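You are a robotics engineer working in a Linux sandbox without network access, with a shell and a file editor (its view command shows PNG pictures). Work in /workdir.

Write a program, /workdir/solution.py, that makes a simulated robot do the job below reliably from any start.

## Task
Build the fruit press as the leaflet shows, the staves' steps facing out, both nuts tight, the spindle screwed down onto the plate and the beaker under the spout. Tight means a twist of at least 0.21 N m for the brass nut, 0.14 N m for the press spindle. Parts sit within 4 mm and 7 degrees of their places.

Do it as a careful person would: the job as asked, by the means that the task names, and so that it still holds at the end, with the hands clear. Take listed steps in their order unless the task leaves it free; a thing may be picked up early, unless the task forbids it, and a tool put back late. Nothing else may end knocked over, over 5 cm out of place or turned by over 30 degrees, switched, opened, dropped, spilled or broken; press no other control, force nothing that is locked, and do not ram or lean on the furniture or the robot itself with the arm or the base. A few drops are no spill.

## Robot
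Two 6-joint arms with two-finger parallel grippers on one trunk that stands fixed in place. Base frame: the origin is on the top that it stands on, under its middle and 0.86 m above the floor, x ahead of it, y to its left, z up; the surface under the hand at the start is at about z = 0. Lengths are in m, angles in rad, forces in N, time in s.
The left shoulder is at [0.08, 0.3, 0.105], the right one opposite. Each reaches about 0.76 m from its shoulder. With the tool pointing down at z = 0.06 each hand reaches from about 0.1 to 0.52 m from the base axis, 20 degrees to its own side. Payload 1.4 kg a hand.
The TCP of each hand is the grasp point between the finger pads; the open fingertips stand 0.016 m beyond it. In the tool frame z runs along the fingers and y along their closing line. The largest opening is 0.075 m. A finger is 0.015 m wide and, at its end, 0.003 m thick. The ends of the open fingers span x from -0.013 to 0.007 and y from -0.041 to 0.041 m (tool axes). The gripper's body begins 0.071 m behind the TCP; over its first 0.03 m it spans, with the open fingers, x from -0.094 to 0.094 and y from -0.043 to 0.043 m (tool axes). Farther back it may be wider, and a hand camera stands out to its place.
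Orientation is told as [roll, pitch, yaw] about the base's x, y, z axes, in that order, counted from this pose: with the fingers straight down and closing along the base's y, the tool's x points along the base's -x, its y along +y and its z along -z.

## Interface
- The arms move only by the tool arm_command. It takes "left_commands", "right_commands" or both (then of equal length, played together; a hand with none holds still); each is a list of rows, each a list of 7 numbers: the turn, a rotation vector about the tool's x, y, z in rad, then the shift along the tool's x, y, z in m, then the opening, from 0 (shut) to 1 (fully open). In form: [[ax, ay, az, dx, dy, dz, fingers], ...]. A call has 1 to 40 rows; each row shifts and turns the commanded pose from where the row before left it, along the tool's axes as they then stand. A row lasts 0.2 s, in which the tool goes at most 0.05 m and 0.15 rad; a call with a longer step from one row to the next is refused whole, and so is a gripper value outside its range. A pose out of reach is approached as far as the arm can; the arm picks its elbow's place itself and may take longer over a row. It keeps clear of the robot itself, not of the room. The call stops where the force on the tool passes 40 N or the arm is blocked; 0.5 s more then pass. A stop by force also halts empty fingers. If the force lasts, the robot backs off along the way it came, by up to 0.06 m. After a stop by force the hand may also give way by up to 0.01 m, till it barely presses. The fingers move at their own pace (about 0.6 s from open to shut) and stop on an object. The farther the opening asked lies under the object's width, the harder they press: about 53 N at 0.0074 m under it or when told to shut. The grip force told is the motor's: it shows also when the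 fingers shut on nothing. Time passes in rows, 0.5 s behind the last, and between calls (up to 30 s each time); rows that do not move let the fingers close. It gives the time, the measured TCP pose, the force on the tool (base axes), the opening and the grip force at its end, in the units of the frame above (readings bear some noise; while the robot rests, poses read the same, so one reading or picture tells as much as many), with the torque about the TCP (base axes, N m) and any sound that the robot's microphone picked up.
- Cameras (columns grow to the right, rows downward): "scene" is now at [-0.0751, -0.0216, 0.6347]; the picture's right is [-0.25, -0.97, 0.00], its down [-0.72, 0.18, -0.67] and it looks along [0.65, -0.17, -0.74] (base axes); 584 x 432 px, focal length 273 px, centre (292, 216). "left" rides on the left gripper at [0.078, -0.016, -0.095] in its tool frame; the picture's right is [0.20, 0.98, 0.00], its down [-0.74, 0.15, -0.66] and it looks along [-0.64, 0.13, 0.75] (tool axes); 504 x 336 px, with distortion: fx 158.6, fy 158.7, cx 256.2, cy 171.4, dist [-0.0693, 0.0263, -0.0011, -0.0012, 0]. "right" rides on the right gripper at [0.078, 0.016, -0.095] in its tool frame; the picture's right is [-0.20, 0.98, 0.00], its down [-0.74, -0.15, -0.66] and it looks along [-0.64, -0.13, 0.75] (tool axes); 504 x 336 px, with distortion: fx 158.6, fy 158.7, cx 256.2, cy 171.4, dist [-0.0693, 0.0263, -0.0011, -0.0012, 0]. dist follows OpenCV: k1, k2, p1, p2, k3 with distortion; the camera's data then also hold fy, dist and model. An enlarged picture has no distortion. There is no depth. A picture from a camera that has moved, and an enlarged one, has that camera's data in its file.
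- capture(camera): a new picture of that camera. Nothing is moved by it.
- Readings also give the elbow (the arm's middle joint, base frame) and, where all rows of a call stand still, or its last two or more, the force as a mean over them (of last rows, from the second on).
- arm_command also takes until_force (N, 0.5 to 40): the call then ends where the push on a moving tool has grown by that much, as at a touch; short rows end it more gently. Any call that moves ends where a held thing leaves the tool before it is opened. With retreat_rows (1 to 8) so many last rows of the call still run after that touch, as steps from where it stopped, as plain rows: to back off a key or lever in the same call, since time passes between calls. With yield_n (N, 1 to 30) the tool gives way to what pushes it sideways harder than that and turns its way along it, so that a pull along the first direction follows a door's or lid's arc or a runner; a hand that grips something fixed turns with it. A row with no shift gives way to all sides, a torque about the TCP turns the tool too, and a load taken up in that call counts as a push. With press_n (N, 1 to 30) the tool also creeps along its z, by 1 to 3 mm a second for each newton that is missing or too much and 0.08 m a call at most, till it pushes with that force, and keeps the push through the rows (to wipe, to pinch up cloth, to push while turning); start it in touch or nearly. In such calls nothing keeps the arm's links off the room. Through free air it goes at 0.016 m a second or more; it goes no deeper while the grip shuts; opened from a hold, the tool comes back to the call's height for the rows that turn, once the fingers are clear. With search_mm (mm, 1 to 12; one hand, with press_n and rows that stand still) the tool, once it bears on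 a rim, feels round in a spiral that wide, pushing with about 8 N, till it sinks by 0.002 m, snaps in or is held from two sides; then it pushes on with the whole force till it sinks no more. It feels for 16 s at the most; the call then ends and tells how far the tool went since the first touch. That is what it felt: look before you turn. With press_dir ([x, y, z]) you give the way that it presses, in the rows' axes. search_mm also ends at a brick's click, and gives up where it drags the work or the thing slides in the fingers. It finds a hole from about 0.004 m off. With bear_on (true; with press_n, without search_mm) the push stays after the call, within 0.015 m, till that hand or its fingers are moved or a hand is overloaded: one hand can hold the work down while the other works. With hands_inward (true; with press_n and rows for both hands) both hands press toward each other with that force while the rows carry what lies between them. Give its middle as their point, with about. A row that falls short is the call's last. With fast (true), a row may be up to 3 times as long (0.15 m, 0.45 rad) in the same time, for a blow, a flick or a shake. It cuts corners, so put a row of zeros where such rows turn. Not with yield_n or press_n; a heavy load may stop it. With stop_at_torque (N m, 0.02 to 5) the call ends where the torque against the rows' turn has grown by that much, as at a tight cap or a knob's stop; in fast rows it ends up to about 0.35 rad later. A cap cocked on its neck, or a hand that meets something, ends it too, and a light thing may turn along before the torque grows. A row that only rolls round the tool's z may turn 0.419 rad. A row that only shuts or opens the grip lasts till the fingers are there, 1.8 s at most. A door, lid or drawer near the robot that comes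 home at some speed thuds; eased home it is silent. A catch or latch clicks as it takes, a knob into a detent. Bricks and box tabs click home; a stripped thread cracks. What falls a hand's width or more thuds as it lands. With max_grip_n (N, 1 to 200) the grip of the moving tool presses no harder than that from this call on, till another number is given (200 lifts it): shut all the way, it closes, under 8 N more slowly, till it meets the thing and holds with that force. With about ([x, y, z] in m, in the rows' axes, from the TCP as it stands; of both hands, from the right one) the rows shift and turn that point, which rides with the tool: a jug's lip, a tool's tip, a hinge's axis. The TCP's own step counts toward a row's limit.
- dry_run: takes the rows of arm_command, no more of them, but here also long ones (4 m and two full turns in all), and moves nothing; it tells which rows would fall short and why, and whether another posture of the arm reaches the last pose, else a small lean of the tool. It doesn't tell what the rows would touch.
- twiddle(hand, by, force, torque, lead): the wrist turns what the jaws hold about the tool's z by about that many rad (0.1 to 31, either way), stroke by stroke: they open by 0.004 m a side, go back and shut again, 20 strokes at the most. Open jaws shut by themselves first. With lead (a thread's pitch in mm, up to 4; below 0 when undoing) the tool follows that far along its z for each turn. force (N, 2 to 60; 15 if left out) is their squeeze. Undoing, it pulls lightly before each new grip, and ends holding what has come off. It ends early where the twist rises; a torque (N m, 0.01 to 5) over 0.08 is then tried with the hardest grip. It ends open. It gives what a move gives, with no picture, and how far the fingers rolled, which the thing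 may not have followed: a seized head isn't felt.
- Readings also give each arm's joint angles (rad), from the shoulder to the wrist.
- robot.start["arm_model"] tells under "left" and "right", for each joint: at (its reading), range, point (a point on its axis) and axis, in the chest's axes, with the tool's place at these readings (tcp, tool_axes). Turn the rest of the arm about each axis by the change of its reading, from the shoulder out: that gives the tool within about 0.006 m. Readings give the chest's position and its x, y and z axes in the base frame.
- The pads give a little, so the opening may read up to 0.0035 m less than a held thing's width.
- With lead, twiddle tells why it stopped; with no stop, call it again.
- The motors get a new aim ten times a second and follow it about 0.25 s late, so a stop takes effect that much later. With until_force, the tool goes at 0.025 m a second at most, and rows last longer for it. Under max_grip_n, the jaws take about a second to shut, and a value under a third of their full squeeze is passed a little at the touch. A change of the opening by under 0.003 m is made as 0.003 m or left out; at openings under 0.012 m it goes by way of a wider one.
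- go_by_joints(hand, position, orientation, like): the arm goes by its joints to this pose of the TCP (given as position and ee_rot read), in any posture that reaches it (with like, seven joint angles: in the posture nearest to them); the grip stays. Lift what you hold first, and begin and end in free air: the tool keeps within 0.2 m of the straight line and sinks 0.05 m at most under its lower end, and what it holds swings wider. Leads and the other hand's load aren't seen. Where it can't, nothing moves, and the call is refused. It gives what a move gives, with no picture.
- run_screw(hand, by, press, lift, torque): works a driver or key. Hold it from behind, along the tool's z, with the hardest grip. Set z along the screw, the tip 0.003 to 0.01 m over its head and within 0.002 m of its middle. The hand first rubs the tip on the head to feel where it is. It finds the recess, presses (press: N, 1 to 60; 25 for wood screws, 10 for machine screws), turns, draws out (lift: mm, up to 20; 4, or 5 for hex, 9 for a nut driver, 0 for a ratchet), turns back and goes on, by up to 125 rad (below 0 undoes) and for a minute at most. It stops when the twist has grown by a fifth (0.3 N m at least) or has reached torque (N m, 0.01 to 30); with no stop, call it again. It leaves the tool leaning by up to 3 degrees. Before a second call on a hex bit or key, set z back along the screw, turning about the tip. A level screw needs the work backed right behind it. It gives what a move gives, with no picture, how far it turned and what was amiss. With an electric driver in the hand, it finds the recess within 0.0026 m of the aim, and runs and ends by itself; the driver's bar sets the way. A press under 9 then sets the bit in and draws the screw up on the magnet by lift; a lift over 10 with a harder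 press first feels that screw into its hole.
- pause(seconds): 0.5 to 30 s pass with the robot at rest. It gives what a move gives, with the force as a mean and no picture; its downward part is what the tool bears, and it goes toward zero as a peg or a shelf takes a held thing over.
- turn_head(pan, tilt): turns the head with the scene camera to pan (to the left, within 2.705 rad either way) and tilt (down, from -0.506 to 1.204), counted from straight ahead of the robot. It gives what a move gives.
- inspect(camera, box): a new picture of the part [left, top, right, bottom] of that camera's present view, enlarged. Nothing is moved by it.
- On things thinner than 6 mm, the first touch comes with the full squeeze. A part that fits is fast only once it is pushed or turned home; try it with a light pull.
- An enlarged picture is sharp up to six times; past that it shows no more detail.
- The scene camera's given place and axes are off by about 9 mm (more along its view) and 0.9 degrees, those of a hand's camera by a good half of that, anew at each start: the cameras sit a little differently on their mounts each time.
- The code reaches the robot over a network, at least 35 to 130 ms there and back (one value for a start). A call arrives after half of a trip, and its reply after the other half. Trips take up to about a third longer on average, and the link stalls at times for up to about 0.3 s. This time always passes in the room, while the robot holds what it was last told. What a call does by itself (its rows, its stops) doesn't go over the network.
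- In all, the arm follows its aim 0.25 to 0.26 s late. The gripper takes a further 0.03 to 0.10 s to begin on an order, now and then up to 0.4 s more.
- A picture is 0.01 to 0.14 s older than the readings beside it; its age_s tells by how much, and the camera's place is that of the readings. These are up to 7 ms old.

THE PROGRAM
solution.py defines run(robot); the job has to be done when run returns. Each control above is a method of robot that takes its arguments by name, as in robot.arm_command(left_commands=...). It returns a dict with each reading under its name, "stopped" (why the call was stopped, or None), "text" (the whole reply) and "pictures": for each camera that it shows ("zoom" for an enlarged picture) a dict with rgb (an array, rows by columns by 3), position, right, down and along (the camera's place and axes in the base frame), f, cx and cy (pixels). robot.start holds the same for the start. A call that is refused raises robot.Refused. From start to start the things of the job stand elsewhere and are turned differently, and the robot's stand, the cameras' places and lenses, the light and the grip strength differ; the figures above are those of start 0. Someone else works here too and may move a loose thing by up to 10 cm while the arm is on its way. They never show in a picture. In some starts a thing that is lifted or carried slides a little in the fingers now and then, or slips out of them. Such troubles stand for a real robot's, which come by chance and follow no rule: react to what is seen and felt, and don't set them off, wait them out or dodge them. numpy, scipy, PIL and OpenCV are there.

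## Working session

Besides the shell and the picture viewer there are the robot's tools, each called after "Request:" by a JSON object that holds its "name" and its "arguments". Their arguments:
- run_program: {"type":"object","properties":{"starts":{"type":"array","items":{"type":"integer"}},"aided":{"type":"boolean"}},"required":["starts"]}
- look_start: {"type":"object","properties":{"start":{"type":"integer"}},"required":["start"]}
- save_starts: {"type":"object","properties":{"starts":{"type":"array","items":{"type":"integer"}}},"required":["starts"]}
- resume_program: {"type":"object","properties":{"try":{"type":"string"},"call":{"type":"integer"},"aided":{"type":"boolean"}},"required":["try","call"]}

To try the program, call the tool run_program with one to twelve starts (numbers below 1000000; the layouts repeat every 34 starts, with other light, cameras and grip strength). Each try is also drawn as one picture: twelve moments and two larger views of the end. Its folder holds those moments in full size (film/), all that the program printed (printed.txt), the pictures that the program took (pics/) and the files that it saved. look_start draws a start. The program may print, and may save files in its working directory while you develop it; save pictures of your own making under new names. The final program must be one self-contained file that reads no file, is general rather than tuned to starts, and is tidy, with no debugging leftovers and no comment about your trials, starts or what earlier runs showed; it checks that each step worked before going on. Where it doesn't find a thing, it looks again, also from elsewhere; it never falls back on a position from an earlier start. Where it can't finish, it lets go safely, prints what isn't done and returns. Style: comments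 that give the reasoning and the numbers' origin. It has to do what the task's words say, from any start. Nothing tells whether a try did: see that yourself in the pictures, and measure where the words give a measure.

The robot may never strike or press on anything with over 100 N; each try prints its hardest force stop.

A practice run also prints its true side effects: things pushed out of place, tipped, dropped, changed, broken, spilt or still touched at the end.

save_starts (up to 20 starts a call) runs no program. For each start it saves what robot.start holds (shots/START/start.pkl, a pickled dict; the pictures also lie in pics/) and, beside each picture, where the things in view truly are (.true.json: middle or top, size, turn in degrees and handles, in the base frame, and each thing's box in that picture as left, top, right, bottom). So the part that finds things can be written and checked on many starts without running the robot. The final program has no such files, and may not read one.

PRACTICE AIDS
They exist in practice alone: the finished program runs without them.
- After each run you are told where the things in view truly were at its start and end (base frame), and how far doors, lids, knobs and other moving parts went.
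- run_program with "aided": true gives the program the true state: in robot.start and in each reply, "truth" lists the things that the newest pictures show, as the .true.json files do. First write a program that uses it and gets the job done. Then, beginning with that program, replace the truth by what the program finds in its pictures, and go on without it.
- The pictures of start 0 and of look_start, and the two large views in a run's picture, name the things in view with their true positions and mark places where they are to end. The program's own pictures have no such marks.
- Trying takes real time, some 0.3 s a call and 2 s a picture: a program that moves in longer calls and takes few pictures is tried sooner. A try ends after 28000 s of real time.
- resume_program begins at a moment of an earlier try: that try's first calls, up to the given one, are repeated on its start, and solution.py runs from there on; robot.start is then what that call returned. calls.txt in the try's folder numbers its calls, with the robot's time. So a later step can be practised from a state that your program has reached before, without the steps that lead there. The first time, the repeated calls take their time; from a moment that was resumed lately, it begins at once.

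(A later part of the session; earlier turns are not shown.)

```bash
cd /workdir; cat src/a_kin.py src/c_models.py
```

```text
import collections
import contextlib
import functools
import itertools

import cv2
import numpy as np
from scipy.spatial import ConvexHull, cKDTree
from scipy.spatial.distance import cdist
from scipy.spatial.transform import Rotation

MM = 0.001
DEG = np.pi / 180
UP = np.array([0.0, 0.0, 1.0])
norm = np.linalg.norm
inv = np.linalg.inv


class Trouble(Exception):
    """A step could not be done; the message says which and why."""


class Stopped(Trouble):
    """The robot ended a move early."""


# ---------------------------------------------------------------- poses

def turn(vector):
    return Rotation.from_rotvec(vector).as_matrix()


def turn_of(matrix):
    return Rotation.from_matrix(matrix).as_rotvec()


def pose(rotation=np.eye(3), place=(0, 0, 0)):
    """A pose as a 4 x 4 matrix; many of them for many rotations or places."""
    T = np.zeros(np.broadcast_shapes(np.shape(rotation)[:-2], np.shape(place)[:-1]) + (4, 4))
    T[..., :3, :3], T[..., :3, 3], T[..., 3, 3] = rotation, place, 1
    return T


def shift(x=0.0, y=0.0, z=0.0):
    return pose(place=(x, y, z))


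def about(axis, angle):
    """Turn about the x, y or z axis (0, 1, 2) as a pose; one for each angle of an array."""
    T = np.zeros(np.shape(angle) + (4, 4))
    i, j = (axis + 1) % 3, (axis + 2) % 3
    T[..., axis, axis] = T[..., 3, 3] = 1
    T[..., i, i] = T[..., j, j] = np.cos(angle)
    T[..., j, i] = np.sin(angle)
    T[..., i, j] = -T[..., j, i]
    return T


def rot_x(angle):
    return about(0, angle)


def rot_y(angle):
    return about(1, angle)


def rot_z(angle):
    return about(2, angle)


def apply(T, points):
    return np.asarray(points) @ T[:3, :3].T + T[:3, 3]


def unit(v):
    return v / np.maximum(norm(v, axis=-1, keepdims=True), 1e-12)


def nudged(T, d):
    """T turned about its own origin by d[:3] and shifted by d[3:], both in the outer axes."""
    return pose(turn(d[..., :3]) @ T[:3, :3], T[:3, 3] + d[..., 3:])


def gap(A, B):
    """The nudge that takes pose A to pose B."""
    return np.r_[turn_of(B[:3, :3] @ A[:3, :3].T), B[:3, 3] - A[:3, 3]]


def lean_of(T):
    return np.arccos(np.clip(T[2, 2], -1, 1))


def yaw_of(T):
    return np.arctan2(T[1, 0] - T[0, 1], T[0, 0] + T[1, 1])


def wrapped(angle):
    return (angle + np.pi) % (2 * np.pi) - np.pi


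# ---------------------------------------------------------------- the arms' geometry

# Link lengths and joint ranges are those of robot.start["arm_model"], without its idle third joint.
SIDE = {"left": 1, "right": -1}
UPPER_ARM, FOREARM, WRIST = 0.264, (-0.06, 0.0, 0.245), 0.0742
TOOL = np.array([0.044, 0.0, 0.166])
JOINT_LOW = np.array([-2.583, -1.536, 0.035, -1.536, 0.035, -2.059])
JOINT_HIGH = np.array([3.019, 2.059, 3.054, 1.536, 3.107, 2.059])
FINGERS_DOWN = np.diag([-1.0, 1.0, -1.0, 1.0])
# Link, rough mass in kg and its place. Only the shape of the sag matters: its size is measured.
LINK_MASSES = [(1, 1.47, (0, 0, 0.13)), (2, 0.98, (-0.054, 0, 0.12)), (3, 0.47, (0, 0, 0.055)),
               (4, 0.4, (0, 0, 0.03)), (5, 0.6, (0, 0, 0.085))]


def shoulder(hand):
    return np.array([0.06, 0.3 * SIDE[hand], 0.105])


def links(hand, q, foot=None):
    """Poses of the six links and the tool; q may hold many postures."""
    s, q = SIDE[hand], np.moveaxis(np.asarray(q), -1, 0)
    steps = [(shift(*shoulder(hand)) if foot is None else foot) @ rot_z(-s * q[0]), shift(0.02) @ rot_y(q[1]),
             shift(z=UPPER_ARM) @ rot_y(q[2]), shift(*FOREARM) @ rot_y(q[3]),
             shift(z=WRIST) @ rot_x(s * (np.pi / 2 - q[4])), rot_z(-s * q[5]), shift(*TOOL)]
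    return list(itertools.accumulate(steps, np.matmul))


def forward(hand, q):
    return links(hand, q)[-1]


def inverse(hand, T):
    """The elbow-up posture for each tool pose, NaN where the arm is too short."""
    s, R = SIDE[hand], T[..., :3, :3]
    x, y, z = np.moveaxis(T[..., :3, 3] - R @ TOOL - shoulder(hand), -1, 0)
    heading = np.arctan2(y, x)
    M = rot_z(-heading)[..., :3, :3] @ R
    pitch = (np.arctan2(M[..., 0, 2], M[..., 2, 2]) + 1) % (2 * np.pi) - 1
    r, z = np.hypot(x, y) - 0.02 - WRIST * np.sin(pitch), z - WRIST * np.cos(pitch)
    a, b = UPPER_ARM, norm(FOREARM)
    cosine = (r * r + z * z - a * a - b * b) / (2 * a * b)
    bend = np.arccos(np.where(abs(cosine) < 1, cosine, np.nan))
    lift = np.arctan2(r, z) - np.arctan2(b * np.sin(bend), a + b * np.cos(bend))
    elbow = bend + np.arctan2(-FOREARM[0], FOREARM[2])
    return np.stack([-s * heading, lift, elbow, pitch - lift - elbow,
                     np.pi / 2 + s * np.arcsin(np.clip(M[..., 1, 2], -1, 1)),
                     -s * np.arctan2(M[..., 1, 0], M[..., 1, 1])], -1)


def joint_room(q):
    """How far the tightest joint is from its end; negative where out of reach."""
    return np.nan_to_num(np.minimum(q - JOINT_LOW, JOINT_HIGH - q).min(-1), nan=-1.0)


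def joint_axes(hand, frames):
    s = SIDE[hand]
    return np.array([k * F[..., :3, i] for F, i, k in zip(frames, (2, 1, 1, 1, 0, 2), (-s, 1, 1, 1, -s, -s))])


def arm_jacobian(hand, frames):
    """The tool's nudge for a turn of each joint."""
    axes = joint_axes(hand, frames)
    return np.c_[axes, np.cross(axes, frames[6][:3, 3] - np.array([F[:3, 3] for F in frames[:6]]))].T


def gravity_torques(hand, q, load=0.0):
    frames = links(hand, q)
    axes, origins = joint_axes(hand, frames), np.array([F[..., :3, 3] for F in frames[:6]])
    torques = np.zeros(axes.shape[:-1])
    for link, mass, place in LINK_MASSES + [(5, load, TOOL)]:
        arm = frames[link][..., :3, :] @ (*place, 1) - origins
        torques[:link + 1] += 9.81 * mass * (axes[..., 1] * arm[..., 0] - axes[..., 0] * arm[..., 1])[:link + 1]
    return np.moveaxis(torques, 0, -1)


def read_pose(reply, hand):
    rotation = Rotation.from_euler("xyz", reply[hand + "_ee_rot"]).as_matrix()
    return pose(rotation, reply[hand + "_position"]) @ FINGERS_DOWN


def read_joints(reply, hand):
    """The joint readings, refined by the tool's position, which is told with finer steps."""
    q = np.delete(np.array(reply[hand + "_joint angles"], float), 2)
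    frames = links(hand, q)
    J = arm_jacobian(hand, frames)[3:]
    miss = np.array(reply[hand + "_position"]) - frames[6][:3, 3]
    return q + J.T @ np.linalg.solve(J @ J.T + 0.01 * np.eye(3), miss)


# ---------------------------------------------------------------- what the things look like

# All sizes are in mm and were measured by fitting these outlines to close pictures of the parts.
# A part's origin is the middle of its foot; the stand's is under the middle of its ring.
MAT_TOP, BOARD_TOP, RING_TOP, SLOT_FLOOR = 12.0, 18.0, 91.3, 75.2
SLOT_RADIUS, POST_Y, POST_TOP, STUD_TOP, BEAKER_X = 51.0, 93.1, 191.4, 219.0, -105.0
STAVE_HEIGHT, STEP_HEIGHT, MASH_HEIGHT, PLATE_HEIGHT = 80.0, 62.3, 62.7, 34.0
BEAM_HEIGHT, BUSH_HEIGHT, NUT_HEIGHT, HOLDER = 17.8, 24.0, 14.0, (-58.5, -85.0, 47.0)
NUT_PITCH, SPINDLE_PITCH, PLATE_TOP = 1.25, 4.0, RING_TOP + MASH_HEIGHT + PLATE_HEIGHT


def bowed(x, half_width=12.0, bow=1.2):
    """The four facets of a stave's outer face."""
    return [(x + bow * t * t, half_width * t) for t in (-1, -0.5, 0, 0.5, 1)]


def slot_pose(k):
    """Slot 0 is the one over the spout."""
    return rot_z(k * 36 * DEG) @ shift(-SLOT_RADIUS * MM, 0, SLOT_FLOOR * MM)


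def stand_shape():
    s = Shape()
    s.tube(63.1, 71.2, RING_TOP, seen=False)
    s.tube(76.9, 71.2, 86.2, bore=72.1, seen=False)
    for radius, z in ((63.1, RING_TOP), (76.9, 86.2), (72.1, 86.2), (76.9, 71.2)):
        s.circle(radius, z)
    for k in range(10):
        mouth = [(x - SLOT_RADIUS, y, 0) for x, y in [(7.4, 12.1), (7.4, -12.1)] + bowed(-7.4, 12.1)]
        s.loop(list(apply(rot_z(k * 36 * DEG), mouth)[:, :2]), RING_TOP)
    s.tube(39, BOARD_TOP, 71.2, seen=False)
    s.tube(53, BOARD_TOP, BOARD_TOP + 5, seen=False)
    s.box(-95.3, -74, -8.9, 8.9, 68, 70, seen=False)
    s.box(-77.6, -70.3, -36.1, 36.1, BOARD_TOP, 24.1, seen=False)
    for k in (1, -1):
        at = (0, k * POST_Y)
        s.tube(6.9, 24, POST_TOP, at=at, seen=False)
        s.line((*at, 26), (*at, POST_TOP), 6.9)
        s.circle(6.9, POST_TOP, at)
        s.tube(3.8, POST_TOP, STUD_TOP, at=at, seen=False)
        s.line((*at, POST_TOP), (*at, STUD_TOP - 2), 3.85)
        s.tube(11, BOARD_TOP, 24, at=at, seen=False)
        s.box(-95.3, -76, k * 6.0, k * 8.9, 68, 79.7, seen=False)
        s.path([(-77, k * 6.0), (-95.3, k * 6.0), (-95.3, k * 8.9), (-77, k * 8.9)], 79.7)
        guide = [(-77.6, k * 27.8), (-115, k * 27.8), (-135, k * 31.9), (-135, k * 36.1), (-70.3, k * 36.1)]
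        s.prism(guide, BOARD_TOP, 24.1, seen=False)
        s.path([(-77.6, 0)] + guide + [(-70.3, 0)], 24.1)
    s.spacing = 8
    s.slab(-170, 85, -112, 112, 0, BOARD_TOP, 3)
    return s


def mat_shape(side):
    s = Shape(5)
    s.slab(-223.3, 66.4, -134.5, 134.5, 0, MAT_TOP, 2)
    if side == "left":
        for x in (-47.6, -24.5, 19.4, 42.5):
            s.box(x, x + 5.4, -118, 118, MAT_TOP, 24, seen=False)
            s.loop([(x, -118), (x + 5.4, -118), (x + 5.4, 118), (x, 118)], 24)
        for y in (7, 66):
            s.box(-202, -91, y, y + 7, MAT_TOP, 20, seen=False)
    else:
        x, y, top = HOLDER
        s.spacing = 2.5
        s.box(x - 16.8, x + 16.8, y - 16.8, y + 16.8, MAT_TOP, top)
        s.solids.pop()
        for a in range(45, 360, 90):
            s.prism([np.add((x, y), polar(r, a + b)) for r in (10, 23.7) for b in (0, 90)], MAT_TOP, top, seen=False)
        s.circle(6.9, top, (x, y))
        for y in (-54, 46):
            s.box(12, 54, y, y + 8, MAT_TOP, 22, seen=False)
    return s


def stave_shape():
    """Its flat inner face looks along +x, its step along -x."""
    s = Shape()
    inner, outer, step, top = [(7.4, 11.9), (7.4, -11.9)], bowed(-7.4, 11.9), bowed(-1.3, 11.9), bowed(1.8, 11.9)
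    s.prism(inner + outer, 0, STEP_HEIGHT, seen=False)
    s.hull([(*c, z) for c in inner + step for z in (10, 75.4)] + [(*c, STAVE_HEIGHT) for c in inner + top])
    s.loop(inner + top, STAVE_HEIGHT)
    s.path([step[0]] + outer + [step[-1]], STEP_HEIGHT)
    for k in (0, -1):
        s.line((*inner[k], 8), (*inner[k], STAVE_HEIGHT))
        s.line((*outer[k], 8), (*outer[k], STEP_HEIGHT))
        s.line((*step[k], STEP_HEIGHT), (*step[k], 75.4))
        s.line((*step[k], 75.4), (*top[k], STAVE_HEIGHT))
    return s


def hoop_shape():
    s = Shape()
    s.tube(57.6, 0, 14, bore=53.2)
    for k in (1, -1):
        s.box(-3.8, 3.8, k * 57, k * 74.8, 0, 14)
    return s


def sieve_shape():
    s = Shape()
    s.tube(41.6, 0, 82, bore=38.2)
    s.tube(38.7, 0, MASH_HEIGHT, seen=False)
    s.circle(38.2, MASH_HEIGHT)
    return s


def plate_shape():
    s = Shape()
    s.tube(34.6, 0, 3, seen=False)
    s.tube(37.6, 3, 10)
    s.tube(11, 10, PLATE_HEIGHT)
    return s


def beam_shape():
    s = Shape()
    s.box(-14.2, 14.2, -108, 108, 0, BEAM_HEIGHT)
    s.tube(12.1, BEAM_HEIGHT, BUSH_HEIGHT, bore=7.4)
    for k in (1, -1):
        for z in (0, BEAM_HEIGHT):
            s.circle(4.3, z, (0, k * POST_Y))
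    return s


def nut_shape():
    """A fluted band over a narrower collar."""
    s = Shape(1.5)
    s.tube(14.1, 3.5, NUT_HEIGHT, bore=4)
    s.tube(12, 0, 3.5, bore=4, seen=False)
    s.circle(12, 0)
    s.circle(4, 0)
    s.ripple = 5 * MM
    return s


def spindle_shape():
    """Its origin is its tip. The knob has six lobes and bevelled faces."""
    def rims(degrees, less=0.0):
        return [[(*polar(23.9 - bevel - less + 2.3 * np.cos(6 * a * DEG), a), z) for a in degrees]
                for z, bevel in ((74.3, 3.2), (76.3, 0), (86.4, 0), (89.4, 3.5))]

    s = Shape()
    for rim in rims(range(0, 361, 5)):
        for a, b in zip(rim, rim[1:]):
            s.line(a, b)
    for a in range(0, 360, 60):
        s.line((*polar(21.2, a), 76.3), (*polar(21.2, a), 86.4), 5)
        s.hull(sum(rims(a + np.array([-22, -9, 0, 9, 22]), 0.4), [(0, 0, 74.3), (0, 0, 89.4)]))
    s.hull(sum(rims(range(30, 360, 60), 0.4), []))
    s.hull([(*polar(radius, a), z) for a in range(0, 360, 30) for radius, z in ((9.2, 68), (12, 74.3))])
    s.circle(9.5, 68)
    s.faint, s.ripple = len(s.edges), SPINDLE_PITCH * MM
    s.tube(5.4, 4, 68, seen=False)
    s.tube(3.7, 0, 4, seen=False)
    s.line((0, 0, 4), (0, 0, 68), 5.6)
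    s.circle(3.8, 0)
    return s


def beaker_shape():
    s = Shape()
    s.tube(27, 0, 44, bore=23.8)
    s.tube(26, 0, 3, seen=False)
    return s


def surroundings_shape():
    """Room that is left to the leaflet and the other things on the bench, in the left mat's axes."""
    s = Shape()
    s.hull([(x, y, z) for x, z in ((76, 0), (232, 262), (250, 0)) for y in (-630, -192)])
    s.box(95, 700, -1200, 700, 0, 40, seen=False)
    s.box(170, 700, -200, 700, 0, 700, seen=False)
    s.box(240, 700, -1200, -200, 0, 700, seen=False)
    s.box(-230, 700, 155, 700, 0, 125, seen=False)
    s.box(-600, 700, 270, 700, 0, 60, seen=False)
    s.box(-230, 700, -1200, -712, 0, 110, seen=False)
    return s


def trunk_shape():
    """The head's pole and the arms' feet, in the base frame."""
    s = Shape()
    s.tube(45, 0, 130, seen=False)
    s.hull([(x + dx, y, z) for x, z in ((0, 0), (-80, 640)) for dx in (-25, 25) for y in (-25, 25)])
    s.box(-130, -30, -90, 90, 580, 690, seen=False)
    for k in (1, -1):
        s.box(22, 98, k * 198, k * 402, 0, 32, seen=False)
        s.tube(50, 0, 130, at=(60, k * 300), seen=False)
    return s


# A finger's sections in the tool's axes: z, x of its flared and of its straight edge,
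# and y of its inner and outer face beyond half the opening.
FINGER = np.array([(16, -6.5, 5.5, 0, 2.8), (0, -19.5, 5.5, 0, 5.5), (-10, -28, 5.5, 0.3, 7.3), (-35, -55, 6, 1.5, 17.6),
                   (-45, -75, 6.5, 2, 21.5), (-52, -95, 7, 2.5, 24), (-71, -95, 8, 3, 24)])
# The place between the pads where things are held, 6 mm from the fingertips.
PINCH = shift(z=10 * MM)


def finger_shape(side):
    s = Shape(1.0)
    for a, b in zip(FINGER, FINGER[1:]):
        s.hull([(x, side * y, z) for z, x0, x1, y0, y1 in (a, b) for x in (x0, x1) for y in (y0, y1)])
    for a, b in (((5.6, 3.1, 15), (5.5, 6.95, -8)), ((5.5, 8.85, -13), (5.5, 15.65, -30)),
                 ((5.6, 0.5, 16.35), (5.6, 1.8, 16.35)), ((-8.2, 0, 14), (-23.3, 0, -5))):
        s.line(np.multiply(a, (1, side, 1)), np.multiply(b, (1, side, 1)))
    return s


def palm_shape(mount):
    """What the hand hides, with a few mm to spare: its body, its camera and the camera's bracket."""
    s = Shape()
    s.box(-95, 9, -52, 52, -88, -62, seen=False)
    s.hull(apply(mount, np.array(list(itertools.product((-14, 14), (-14, 14), (-27, -1)))) * MM) / MM)
    s.hull([(x, share * mount[1, 3] / MM + y, z + depth) for x, share, z in ((-20, 0, -125), (85, 1.1, -110))
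            for y in (-7, 7) for depth in (-7, 7)])
    return s


def finger_balls():
    """Balls (x, y, z, radius) that cover the finger on the +y side; roomier away from its tip."""
    balls = []
    for z in (16, 13, 10, 7, 4, 0, -4, -8, -13, -18, -24, -30, -37, -45, -53, -62, -70):
        x0, x1, y0, y1 = (np.interp(-z, -FINGER[:, 0], column) for column in FINGER.T[1:])
        xs = np.linspace(x0, x1, int((x1 - x0) / np.interp(-z, (-16, 70), (3, 12))) + 2)
        room = np.interp(-z, (-10, 60), (0, 4))
        balls += [(x, y1, z, room) for x in xs] + [(x, y0, z, room) for x in (*xs[:-1:2], x1)]
    return np.array(balls) * MM


FINGER_BALLS = finger_balls()
BODY_BALLS = MM * np.array([(x, y, -79, 13) for x in range(-87, 4, 15) for y in (-33, -16, 0, 16, 33)]
                           + [(-81, 0, -100, 20)] + [(-44, 0, z, 36) for z in (-110, -135, -160, -185)]
                           + [(x, 0, -120, 12) for x in range(0, 70, 14)])
# Link, place and radius of the balls that cover the rest of the arm.
ARM_BALLS = ([(1, (0, 0, z), 0.06) for z in (0.13, 0.2, 0.264)]
             + [(2, (-0.06, 0, z), 0.045) for z in (0.03, 0.08, 0.13, 0.18)]
             + [(3, (0, 0, 0), 0.055), (3, (-0.04, 0, 0.035), 0.045), (3, (-0.035, 0, WRIST), 0.042),
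                (3, (-0.075, 0, WRIST), 0.043)])


def hand_balls(hand, width):
    finger = FINGER_BALLS + [0, width / 2, 0, 0]
    camera = MM * np.array([[86, -17 * SIDE[hand], -104, 23], [70, -10 * SIDE[hand], -117, 16]])
    return np.r_[finger, finger * [1, -1, 1, 1], BODY_BALLS, camera]


def arm_balls(frames):
    return np.stack([np.concatenate([frames[link][..., :3, :] @ (*place, 1),
                                     np.full(frames[0].shape[:-2] + (1,), radius)], -1)
                     for link, place, radius in ARM_BALLS], -2)


def moved_balls(T, balls):
    """The balls for each of the poses T."""
    centres = balls[:, :3] @ np.swapaxes(T[..., :3, :3], -1, -2) + T[..., None, :3, 3]
    return np.concatenate([centres, np.broadcast_to(balls[:, 3:], centres.shape[:-1] + (1,))], -1)


def clearance(balls, obstacles, reach=0.02):
    """For each set of balls, the least gap to the bench and to obstacles, a list of (shape, pose)."""
    flat = balls.reshape(-1, 4)
    gaps = np.minimum(flat[:, 2] - flat[:, 3], reach)
    low, high = (flat[:, :3] - flat[:, 3:] - reach).T.copy(), (flat[:, :3] + flat[:, 3:] + reach).T.copy()
    for shape, T in obstacles:
        corners = apply(T, shape.corners())
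        a, b = corners.min(0), corners.max(0)
        near = np.flatnonzero((low[2] < b[2]) & (low[0] < b[0]) & (high[0] > a[0]) & (low[1] < b[1]) & (high[1] > a[1]))
        if len(near):
            gaps[near] = np.minimum(gaps[near], shape.distance(apply(inv(T), flat[near, :3]), flat[near, 3], reach))
    return gaps.reshape(balls.shape[:-1]).min(-1)
```

```bash
cd /workdir; cat src/g_motion.py
```

```text
# ---------------------------------------------------------------- moving

FULL_WIDTH = 0.075
# Leaning back, clear of the other arm and of the head's view, with the hand's camera facing the stand.
PARK = np.array([-0.1, -0.9, 2.0, 1.15, 1.2, 0.0])


def between(A, B, stride=0.048):
    """Poses on the straight way from A to B, as many as the limits on a row ask for."""
    d = gap(A, B)
    count = int(max(norm(d[:3]) / 0.148, norm(d[3:]) / stride)) + 1
    return list(nudged(A, d * np.arange(1, count + 1)[:, None] / count))


def freedom(q):
    """Distance in rad from the joints' ends and from where the arm is hard to steer: with two of
    the wrist's axes in line, with the wrist over the arm's foot, or with the elbow nearly straight."""
    lift, fore, pitch = np.moveaxis(np.cumsum(q[..., 1:4], -1), -1, 0)
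    out = UPPER_ARM * np.sin(lift) + FOREARM[0] * np.cos(fore) + FOREARM[2] * np.sin(fore) + WRIST * np.sin(pitch)
    steering = np.min([1.38 - abs(q[..., 4] - np.pi / 2), (out - 0.02) / 0.2, q[..., 2] - 0.5], axis=0)
    return np.minimum(joint_room(q), np.nan_to_num(steering))


class Motion(Bench):
    def __init__(self, robot):
        super().__init__(robot)
        self.reply = robot.start

    def ask(self, control, **arguments):
        try:
            return getattr(self.robot, control)(**arguments)
        except self.robot.Refused as refusal:
            raise Trouble("the robot refused a call: %s" % refusal)

    def take_in(self, reply):
        self.reply = reply
        for arm in self.arms.values():
            arm.read(reply)

    def other(self, arm):
        return next(a for a in self.arms.values() if a is not arm)

    @staticmethod
    def rows(arm, aims):
        """Rows that command these poses in turn, where a number sets the opening; and how they end."""
        rows, T, opening = [], arm.aim, arm.opening
        for aim in aims:
            if np.ndim(aim) == 0:
                opening, aim = float(aim), T
            for goal in between(T, aim):
                step, T = inv(T) @ goal, goal
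                rows.append(np.r_[turn_of(step[:3, :3]), step[:3, 3], min(opening / FULL_WIDTH, 1)].round(9).tolist())
        return rows, T, opening

    def send(self, arm, aims, **options):
        """Where a call is stopped or falls short, the robot goes on from the measured pose."""
        rows, aim, arm.opening = self.rows(arm, aims)
        while rows:
            self.take_in(self.ask("arm_command", **{arm.hand + "_commands": rows[:40]}, **options))
            stop, rows = self.reply["stopped"], rows[40:]
            if stop or "out of reach" in self.reply["text"]:
                arm.aim = aim = read_pose(self.reply, arm.hand)
                if stop or rows:
                    raise Stopped("the %s arm was stopped: %s" % (arm.hand, stop or "out of reach"))
        arm.aim = aim

    @staticmethod
    def paced(arm, corners):
        """Aims that go straight in joint space from corner to corner, easing in and out of each."""
        postures = []
        for a, b in zip(corners, corners[1:]):
            T = forward(arm.hand, np.linspace(a, b, 21))
            rows = [max(norm(d[:3]) / 0.135, norm(d[3:]) / 0.04, abs(b - a).max() / 20 / 0.18)
                    for d in map(gap, T, T[1:])]
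            rows = np.r_[0, np.cumsum(rows)]
            pace = np.cumsum([0.4] + [1] * int(rows[-1] + 0.3) + [0.5, 0.15])
            share = np.interp(pace / pace[-1] * rows[-1], rows, np.linspace(0, 1, 21))
            postures += list(a + share[:, None] * (b - a))
        return arm.aims_along(np.array(postures))

    def obstacles(self, arm, without=(), parked=False):
        """All that the arm must keep off. The robot swerves on its own where the hands come close,
        so the other hand is given a wide berth."""
        other = self.other(arm)
        frames = other.frames_at(PARK) if parked else other.frames
        balls = np.r_[arm_balls(frames), moved_balls(frames[6], np.array([[0, 0, -0.07, 0.1]]))] + [0, 0, 0, 0.02]
        return ([(thing.shape, thing.pose) for thing in self.fixed + self.parts
                 if thing.found and thing is not arm.held and thing not in without]
                + self.scenery() + [(ball_shape(balls), np.eye(4))])

    def room(self, arm, postures, width, obstacles, reach, laden=False):
        """For each posture the gap between the obstacles and the arm, with its load if laden."""
        frames, balls = arm.frames_at(postures), hand_balls(arm.hand, width)
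        if laden and arm.held:
            balls = np.r_[balls, moved_balls(arm.held.value, arm.held.shape.skin())]
        return clearance(np.concatenate([moved_balls(frames[6], balls), arm_balls(frames)[:, 1:]], 1), obstacles, reach)

    def route(self, arm, goal, margin):
        """Corners of a way in joint space that keeps the margin, except close to its two ends.
        The longer the search for one lasts, the less of the margin it asks for."""
        obstacles, rng, strictness = self.obstacles(arm), self.belief.rng, 1.0
        ends = np.array([arm.posture, goal])
        at_ends = self.room(arm, ends, arm.opening, obstacles, margin, True) - 1.5 * MM
        if at_ends[1] < -6 * MM:
            raise Trouble("something is in the %s arm's way" % arm.hand)

        def length(a, b):
            return norm((b - a) * [0.45, 0.4, 0.35, 0.25, 0.2, 0.1], axis=-1)

        def free(a, b):
            way = np.linspace(a, b, int(length(a, b) / 0.012) + 3)
            needed = np.minimum((at_ends + 0.15 * strictness * length(ends, way[:, None])).min(1), strictness * margin)
            if arm.held is self.sieve and (arm.frames_at(way)[6] @ arm.held.value)[:, 2, 2].min() < np.cos(35 * DEG):
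                return False
            return all((self.room(arm, way[k::3], arm.opening, obstacles, margin, True) >= needed[k::3]).all()
                       for k in (1, 2, 0))

        if free(*ends):
            return list(ends)
        trees = [[[ends[0]]], [[ends[1]]]]
        for k in range(900):
            strictness = np.interp(k, (200, 700), (1, 0.3))
            branch = trees[k % 2][rng.integers(len(trees[k % 2]))]
            corner = branch[-1] + rng.uniform(0, 0.7) ** 2 * (ends[1 - k % 2] - branch[-1])
            corner += rng.uniform(0, 0.35) * np.array([0, -0.6, -0.4, 0.1, 0, 0]) + rng.normal(size=6) * min(0.01 * k, 0.3)
            if k % 6 > 3:
                tool = arm.frames_at(branch[-1])[6] @ shift(z=-rng.uniform(0, 0.03))
                corner = arm.posture_for(shift(z=rng.uniform(0, 0.06)) @ nudged(tool, rng.normal(size=6) * spread(4, 4)))
            if freedom(corner) > 0.05 and free(branch[-1], corner):
                trees[k % 2].append(branch + [corner])
                rest = min(trees[1 - k % 2], key=lambda other: length(other[-1], corner))
                if free(corner, rest[-1]):
                    way = (branch + [corner] + rest[::-1])[::-1 if k % 2 else 1]
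                    for i in range(len(way) - 2, 0, -1):
                        if free(way[i - 1], way[i + 1]):
                            del way[i]
                    return way
        raise Trouble("the %s arm finds no clear way" % arm.hand)

    def rise(self, arm):
        """Go straight up until hand and load are clear and nothing is left between empty fingers.
        Where the wrist does not allow that, tip the hand or back away as well."""
        obstacles, best = self.obstacles(arm), (-1.0, None)
        pitch = joint_axes(arm.hand, arm.frames)[3]
        for tip, back in ((0, 0), (-3, 0), (0, 1), (-3, 1), (3, 0)):
            way = np.arange(0, 0.11, 0.01)[:, None] * np.r_[tip * pitch, UP - back * arm.pose[:3, 2]]
            tools = nudged(arm.pose, way)
            postures = arm.posture_for(tools)
            free = joint_room(arm.readings_at(postures))
            postures = postures[np.minimum.accumulate(free) >= min(0.01, free[0])]
            rooms = np.array([self.room(arm, postures, share * arm.width, obstacles, 7 * MM, True)
                              for share in ((1,) if arm.held else (1, 0.5, 0))])
            if tip or back:
                rooms = rooms[:, np.minimum.accumulate(rooms[0]) >= min(rooms[0, 0], MM)]
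            room = rooms.min(0)
            if room.max() > best[0]:
                best = room.max(), tools[room.argmax()] if room.argmax() else None
            if best[0] > 4 * MM:
                break
        if best[1] is not None:
            self.lift(arm, best[1])

    def lift(self, arm, tool):
        """Slide up to a pose. Friction swallows up to 2 cm of a command that last went down."""
        self.slide(arm, shift(z=max(-arm.lead()[5], 0)) @ tool, stride=0.012)
        if self.miss(arm, tool)[5] > 12 * MM:
            self.slide(arm, tool, gain=0.4)

    def travel(self, arm, posture, margin=0.018):
        if np.isnan(posture).any():
            raise Trouble("the %s arm is too short" % arm.hand)
        self.rise(arm)
        if abs(posture - arm.posture).max() < 0.02:
            return
        corners = self.route(arm, posture, margin)
        aims = self.paced(arm, corners)
        arm.moved_to(arm.readings_at(corners[-2]))
        self.send(arm, aims)
        if norm(self.miss(arm, arm.frames_at(posture)[6])[3:]) > 0.035:
            raise Trouble("the %s arm did not get there" % arm.hand)

    def park(self, arm):
        if abs(arm.posture - PARK).max() > 0.1:
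            self.travel(arm, PARK, 0.025)

    @staticmethod
    def miss(arm, tool, point=np.eye(4)):
        """The nudge, at a point given as a pose in the tool's axes, that takes the tool to that pose."""
        return gap(arm.pose @ point, tool @ point)

    def aimed(self, arm, tool, point=np.eye(4), gain=1.0):
        """The command that takes the tool there. It keeps the lead by which the present command
        overcomes the joints' friction, but no more than that can need, lest a push build up."""
        posture = arm.posture_for(nudged(arm.pose @ point, gain * self.miss(arm, tool, point)) @ inv(point))
        if np.isnan(posture).any():
            raise Trouble("the %s arm is too short" % arm.hand)
        readings = arm.readings_at(posture)
        # A joint that turns back first has to cross its backlash.
        readings -= arm.slack_after(3 * (readings - arm.readings)) - arm.slack
        step = gap(forward(arm.hand, arm.readings) @ point, forward(arm.hand, readings) @ point)
        return nudged(arm.eased(20 * MM) @ point, step) @ inv(point)

    def slide(self, arm, tool, point=np.eye(4), stride=0.015, gain=1.0):
        """Go straight to a nearby pose of the tool."""
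        self.send(arm, between(arm.aim, self.aimed(arm, tool, point, gain), stride))

    def settle(self, arm, tool, point, tolerance):
        """Correct until the point is within tolerance of its goal, sideways. The joints stick and
        then jump, so each round makes up only a part of the miss."""
        for _ in range(7):
            miss = self.miss(arm, tool, point)
            if norm(miss[3:5]) < tolerance and abs(miss[5]) < 1.5 * MM and norm(miss[:3]) < 1.3 * DEG:
                return
            self.slide(arm, tool, point, gain=np.array([0.5, 0.5, 0.5, 0.8, 0.8, 0.6]))

    def sink(self, arm, step, point, stride, swing=0.0):
        """Command a step down, then circle up to swing wide; gives by how much the point stayed behind.
        The joints give way with about 0.35 N a mm, which keeps the push light."""
        goal = step @ arm.pose
        aim = self.aimed(arm, goal, point)
        circling = [shift(*polar(swing * k / 18, 60 * k)) @ aim for k in (*range(7, 19), 0)]
        self.send(arm, between(arm.aim, aim, stride) + (circling if swing else []))
        behind = -self.miss(arm, goal, point)[5]
        if behind > 4 * MM:
            self.send(arm, [shift(z=(arm.pose - goal)[2, 3] - MM) @ aim])
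        return behind
```

```bash
cd /workdir; cat src/i_plan.py src/j_hands.py
```

```text
# ---------------------------------------------------------------- choosing how to carry a part

# A grip is the tool's pose in the part's axes, the part's width there and a liking from 0 to 1.
# A place is the list of poses that a part passes on its way in: the first in free air, the last at rest.
Grip = collections.namedtuple("Grip", "tool width liking")
Move = collections.namedtuple("Move", "score arm grip place home")
# The fingers come in by so much wider than the part, and from so high; they leave with less to spare.
SPARE, HOVER, RELEASE = 15 * MM, 25 * MM, 8 * MM


def grips(point, headings, tilts, best_tilt, width, liking=1.0):
    """Grips at a point (mm). The fingers lean from straight down toward a heading (degrees), and
    close across it. The hand's camera hangs under them, or rides on top where the tilt is negative."""
    return [Grip(shift(*np.multiply(point, MM)) @ rot_z(heading * DEG) @ rot_y(-tilt * DEG) @ FINGERS_DOWN @ inv(PINCH),
                 width * MM, liking / (1 + ((tilt - best_tilt) / 50) ** 2)) for heading in headings for tilt in tilts]


# The wrist cannot point straight down at the press's height, so all grips are tilted.
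GRIPS = {
    "stave": (grips((3, 0, 73), (90, -90), [*range(-30, 65, 5), -90, -60, -45, 80, 100, 120], 28, 8.7)
              + grips((2, 0, 72), (0, 180), range(-30, 61, 10), 30, 23.8, 0.5)
              + grips((-3, 0, 50), (0,), range(40, 141, 10), 60, 23.8, 0.3)
              + grips((3, 0, 50), (180,), range(40, 141, 10), 60, 23.8, 0.3)
              + grips((-3, 0, 50), (180,), range(-120, -29, 15), -45, 23.8, 0.3)
              + grips((3, 0, 50), (0,), range(-120, -29, 15), -45, 23.8, 0.3)),
    "hoop": grips((0, 69, 8), (90, -90), range(-40, 56, 5), 25, 7.6),
    "sieve": grips((0, 39.9, 76), (0, 180), range(10, 81, 10), 35, 3.4),
    "plate": grips((0, 0, 28), (0,), range(10, 81, 5), 30, 22),
    "beam": ([grip for y, liking in ((0, 1.0), (14, 0.9), (28, 0.8), (50, 0.5))
              for grip in grips((0, y, 9), (90, -90), range(10, 66, 5), 40, 28.4, liking)]
             + grips((0, 0, 26.5), range(0, 180, 15), range(30, 51, 5), 35, 24.2, 0.4)),
    "nut": (grips((0, 0, 12), (0,), range(10, 101, 5), 40, 28.2)
            + grips((0, 0, 4), (0,), [*range(-150, -40, 15), 120, 135, 150], 0, 28.2)),
    "spindle": grips((0, 0, 83), range(0, 60, 15), range(-120, 121, 10), 60, 50),
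    "beaker": grips((0, 0, 32), (0,), range(0, 61, 10), 30, 54) + grips((0, 25.4, 35), (0, 180), range(0, 51, 10), 25, 3.2, 0.6),
}


def from_above(T, height=HOVER):
    return np.stack([shift(z=height) @ T, T], -3)


class Planner(Eyes):
    def ease(self, arm, thing, places, table, spare):
        """For each place, each of the thing's alike turns and each grip of the table: from 0, where
        the arm cannot do it, to the grip's liking, where joints and fingers have room to spare."""
        tools = np.moveaxis(places[:, :, None, None] @ thing.alike[:, None] @ np.array([g.tool for g in table]), 1, 3)
        postures = arm.posture_for(tools)
        widths, likings = np.array([grip[1:] for grip in table]).T
        score, obstacles = np.zeros(tools.shape[:3]), self.obstacles(arm, [thing], True)
        for width in set(widths):
            ok = (freedom(postures).min(-1) > 0) & (widths == width)
            if ok.any():
                free = freedom(arm.readings_at(postures[ok])).min(-1)
                room = np.concatenate([self.room(arm, some, width + spare, obstacles, 4 * MM) for some in np.array_split(
                    postures[ok].reshape(-1, 6), 1 + ok.sum() // 200)]).reshape(len(free), -1).min(-1)
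                score[ok] = (1 - np.exp((0.04 - free).clip(None, 0) / 0.12)) * np.sqrt(room.clip(0) / (4 * MM))
                # Reaching far across is disliked, and so is a posture that has failed before.
                first = postures[ok][:, 0]
                score[ok] *= (1 - 0.4 * (first[:, 0] - 0.7).clip(0)) * 0.2 ** (cdist(first, arm.barred) < 0.25).sum(1)
        return score * likings

    def holds(self, thing):
        """For each arm the grips by which it has the thing or could take it, liked as they are easy."""
        if isinstance(thing.parent, Arm):
            return {thing.parent: [Grip(inv(thing.value), thing.parent.width, 1.0)]}
        table, holds = GRIPS[thing.name], {}
        lift = 2 * HOVER if thing is self.spindle and lean_of(thing.pose) < 0.5 else HOVER
        for arm in self.arms.values():
            ease = self.ease(arm, thing, from_above(thing.pose, lift)[None], table, SPARE)[0].T
            holds[arm] = [Grip(thing.alike[e.argmax()] @ grip.tool, grip.width, e.max())
                          for grip, e in zip(table, ease) if e.any()]
        return holds

    def best_move(self, thing, holds, places, worth=None):
        """The easiest move to one of the places; those with a worth are stops on the way."""
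        best = Move(0.0, None, None, None, False)
        for arm, table in holds.items():
            if table and len(places):
                score = self.ease(arm, thing, places, table, RELEASE if worth is None else SPARE)
                score *= 1 if worth is None else worth[:, None, None]
                p, a, g = np.unravel_index(score.argmax(), score.shape)
                if score.max() > best.score:
                    best = Move(score.max(), arm, table[g], places[p] @ thing.alike[a], worth is None)
        return best

    def spots(self, thing):
        """Free, flat places where the thing can be set down, upright or the way it last lay.
        A nut that lay upside down is righted by way of its side."""
        rng, height_at, count = self.belief.rng, self.heights(), 2500
        downs = [down for down, _ in RESTS[thing.name]]
        lay = thing.down if isinstance(thing.parent, Arm) else -thing.pose[2, :3]
        last = np.argmax([(thing.alike[:, :3, :3] @ down @ lay).max() for down in downs])
        skin, obstacles = thing.shape.skin()[::4], self.obstacles(self.arms["left"], [thing])[:-1]
        spots = []
        for down in downs[:last + 1] if thing.round else {downs[0], downs[last]}:
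            lying = resting(down) @ shift(*-thing.shape.middle())
            corners = np.concatenate([apply(lying, solid.corners) for solid in thing.shape.solids])
            footprint = np.mgrid[-1:1:9j, -1:1:9j, 0:1].reshape(3, -1).T * (abs(corners).max(0) + 8 * MM)
            floors = pose(place=rng.uniform((0.14, -0.42, 0), (0.46, 0.42, 0), (count, 3))) @ rot_z(rng.uniform(0, 7, count))
            ground = height_at(footprint @ np.swapaxes(floors[:, :3, :3], 1, 2) + floors[:, None, :3, 3])
            floors[:, 2, 3] = ground[:, 0] - corners[:, 2].min()
            poses = floors[(np.ptp(ground, axis=1) < MM) & (ground[:, 0] < (BOARD_TOP + 1) * MM)][:500] @ lying
            clear = clearance(moved_balls(shift(z=0.02) @ poses, skin), obstacles, 0.012) >= 0.012 if len(poses) else []
            spots += list(poses[clear][:max(240 // len(thing.alike), 25)])
        return from_above(np.reshape(spots, (-1, 4, 4)))

    def onward(self, thing, spots, places):
        """For each spot, how easily the thing then goes on to one of the places."""
        worth = np.zeros(len(spots))
        for arm in self.arms.values() if len(spots) and len(places) else ():
            ease = self.ease(arm, thing, places, GRIPS[thing.name], RELEASE).max((0, 1))
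            table = [GRIPS[thing.name][i]._replace(liking=ease[i]) for i in np.argsort(-ease)[:12] if ease[i] > 0]
            if table:
                worth = np.maximum(worth, self.ease(arm, thing, spots, table, SPARE).max((1, 2)))
        return worth

    def plan(self, things, places):
        """Which of the things to move next, and how: straight to one of the places or, where that is
        awkward, to a spot from which another grip or the other arm does better."""
        holds = {thing: self.holds(thing) for thing in things}
        moves = {thing: self.best_move(thing, holds[thing], places) for thing in things}
        chosen = max(things, key=lambda thing: moves[thing].score)
        if moves[chosen].score > 0.2:
            return chosen, moves[chosen]
        # The detour is spent on the one that is least likely to go straight anywhere else.
        likings = {thing: [grip.liking for table in holds[thing].values() for grip in table] for thing in things}
        thing = max(things, key=lambda thing: (min(max(likings[thing], default=0), 0.25), -sum(likings[thing])))
        spots = self.spots(thing)
        for _ in range(2):
            worth = self.onward(thing, spots, places)
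            relay = self.best_move(thing, holds[thing], spots[worth > 0], worth[worth > 0])
            if moves[chosen].score > 0.3 * relay.score:
                return chosen, moves[chosen]
            if relay.score > 0:
                return thing, relay
            places = spots[worth > 0.3 * worth.max(initial=0)][:40]
        if not thing.parent:
            self.lost.append(thing)
        raise Trouble("no grip takes the %s to its place" % thing.name)


# ---------------------------------------------------------------- picking and placing

# Going down, the loaded joints keep sliding, so nearly the whole sideways miss can be made up.
STEER = np.array([0.5, 0.5, 0.5, 0.9, 0.9, 1.0])
ABOVE = 18 * MM


class Hands(Planner):
    def grasp(self, arm, thing, grip):
        def tool(height):
            return shift(z=height) @ thing.pose @ grip.tool

        self.park(self.other(arm))
        self.rise(arm)
        arm.opening = grip.width + SPARE
        self.travel(arm, arm.posture_for(tool(HOVER)))
        self.unsettle(thing, 0.3)
        self.watch([thing], thing.corners(), ["scene", arm.hand])
        for height in (HOVER, 0.015, 0.007) if norm(self.miss(arm, tool(0))[3:5]) > 5 * MM else (0.015, 0.007):
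            self.slide(arm, tool(height), PINCH, gain=STEER)
        self.watch([thing], thing.corners(), [arm.hand])
        self.slide(arm, tool(0.5 * MM), PINCH, gain=STEER)
        self.settle(arm, tool(0), PINCH, 1.2 * MM)
        self.shut(arm, thing, grip.width)
        thing.down, arm.held = -thing.pose[2, :3], thing
        # The pads centre and square the part; along them it stays where it was.
        slip = gap(PINCH, inv(arm.pose) @ tool(0) @ PINCH) * [0, 1, 0, 1, 0, 1]
        thing.put(arm, nudged(PINCH, slip) @ inv(grip.tool @ PINCH), spread(0.8, 0.4))

    def pick(self, arm, thing, grip):
        self.grasp(arm, thing, grip)
        lifted = shift(z=HOVER) @ arm.pose
        self.lift(arm, lifted)
        if self.miss(arm, lifted)[5] > HOVER - 5 * MM:
            self.let_go(arm, None, SPARE)
            raise Trouble("the %s does not come up" % thing.name)
        self.check_hold(arm)

    def shut(self, arm, thing, width, force=200):
        """A light grip may halt early, at the first finger's touch."""
        self.send(arm, [0.0], max_grip_n=force)
        if not -6 * MM < arm.width - width < (3.5 if force > 50 else 9) * MM or arm.width < 0.8 * MM:
            self.lost.append(thing)
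            raise Trouble("the fingers missed the %s" % thing.name)

    def check_hold(self, arm):
        thing = arm.held
        if arm.width < 0.8 * MM:
            raise Trouble("the %s has slipped out" % thing.name)
        self.unsettle(thing, 1)
        self.watch([thing], thing.corners(), ["scene", arm.hand])

    def let_go(self, arm, parent, spare):
        thing = arm.held
        thing.hand_to(parent)
        arm.held = None
        self.unsettle(thing, 0.7)
        self.send(arm, [arm.eased(8 * MM), arm.width + spare + MM])
        arm.strain(2)
        self.rise(arm)

    def regain(self, arm):
        """Find a part again that has swung round between the pads; False if it does not show."""
        thing, pinch = arm.held, arm.pose @ PINCH
        self.attend(self.other(arm), pinch[:3, 3], 0.2)
        views = self.views_of(cloud(pinch[:3, 3], 1.5 * thing.shape.radius()), [thing])
        swings = pinch @ rot_y(np.arange(-96, 97, 12) * DEG) @ inv(PINCH) @ thing.value
        shows = bool(views) and self.best_fit(thing, views, [(T, spread(5, 5)) for T in swings]) > SEEN
        thing.found = True
        thing.hand_to(arm)
        self.park(self.other(arm))
        return shows

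    def set_down(self, arm, place, seen=True):
        thing = arm.held
        self.travel(arm, arm.posture_for(place[0] @ inv(thing.value)))
        if seen:
            self.check_hold(arm)
        for height in (0.016, 0.009, 0.004):
            self.slide(arm, shift(z=height) @ place[-1] @ inv(thing.value), thing.value, gain=STEER)
        self.settle(arm, shift(z=0.004) @ place[-1] @ inv(thing.value), thing.value, 3 * MM)
        behind = 0.0
        for _ in range(10):
            behind += self.sink(arm, shift(z=-3 * MM), PINCH, 2 * MM)
            if behind > 3.5 * MM:
                break
        self.let_go(arm, None, SPARE)
        self.watch([thing], thing.corners(), ["scene", arm.hand])

    def watch_joint(self, arm, point, slip):
        """Place the held thing and the stand exactly, around the point where they are to meet."""
        thing = arm.held
        if arm.width < 0.8 * MM:
            raise Trouble("the %s has slipped out" % thing.name)
        self.unsettle(thing, slip)
        self.watch([self.stand, thing], np.r_[thing.corners(), cloud((thing.pose @ point)[:3, 3] - 0.01 * UP, 0.022)])

    def line_up(self, arm, tool, point, tolerance, attempt):
        """Bring the point of the held thing just over its opening; tool(h) has it h above the mouth.
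        Later attempts bring the other hand's camera close and, should the pictures mislead, try to each side."""
        thing, aside = arm.held, shift(*polar((0.6 + 0.3 * attempt) * MM * (attempt > 1), 137 * attempt))
        for h in (11 * MM, 6.5 * MM):
            self.slide(arm, aside @ tool(h), thing.value @ point, gain=STEER)
        if attempt % 3 == 1:
            self.attend(self.other(arm), (thing.pose @ point)[:3, 3], 0.18, other=arm.camera)
        self.watch_joint(arm, point, 0.2)
        self.slide(arm, aside @ tool(3 * MM), thing.value @ point, gain=STEER)
        self.settle(arm, aside @ tool(2.5 * MM), thing.value @ point, tolerance)

    def insert(self, arm, path, point, depth, tolerance):
        """Put a point of the held thing that deep into its opening. path(h) is the thing's pose in
        the stand's axes while the point is h above the opening's mouth."""
        thing = arm.held

        def tool(h):
            return self.stand.pose @ path(h) @ inv(thing.value)

        def height():
            return -self.miss(arm, tool(0), thing.value @ point)[5]

        def left():
            # Once the fingers are down, pushing on would only lever the part's far side up.
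            return min(depth + height(), -self.miss(arm, tool(-depth), PINCH)[5])

        def astray():
            return self.miss(arm, tool(height()), thing.value @ point)[3:5]

        def down(by, stride, swing=0.0):
            back = shift(*0.6 * astray() * (height() < caught))
            return self.sink(arm, back @ tool(height() - by) @ inv(tool(height())), thing.value @ point, stride, swing)

        caught, attempt, jams = -min(3 * MM, 0.6 * depth), 0, 0
        for _ in range(10):
            if height() > caught:
                self.line_up(arm, tool, point, tolerance, attempt)
                down(height() + min(depth, 6 * MM), 2 * MM)
                attempt += 1
            if height() > caught:
                down(min(depth + height() + MM, 8 * MM), 4 * MM, 6 * MM)
            behind = 0.0
            for _ in range(7):
                if height() > caught or left() < 0.5 * MM:
                    break
                behind = down(min(left() + 3 * MM, 0.016), 4 * MM, 5 * MM * (behind > 4.5 * MM))
            arm.strain(3)
            self.unsettle(self.stand, 0.15)
            self.watch_joint(arm, point, 0.6)
            jams += height() < caught
            if height() < caught and (left() < 1.8 * MM or jams > 2):
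                # The staves give way sideways, so what is between or round them has to be centred.
                for _ in range(3):
                    if norm(astray()) > tolerance + 0.5 * MM:
                        self.slide(arm, shift(*astray(), MM) @ arm.pose)
                return
        raise Trouble("the %s does not go in" % thing.name)
```

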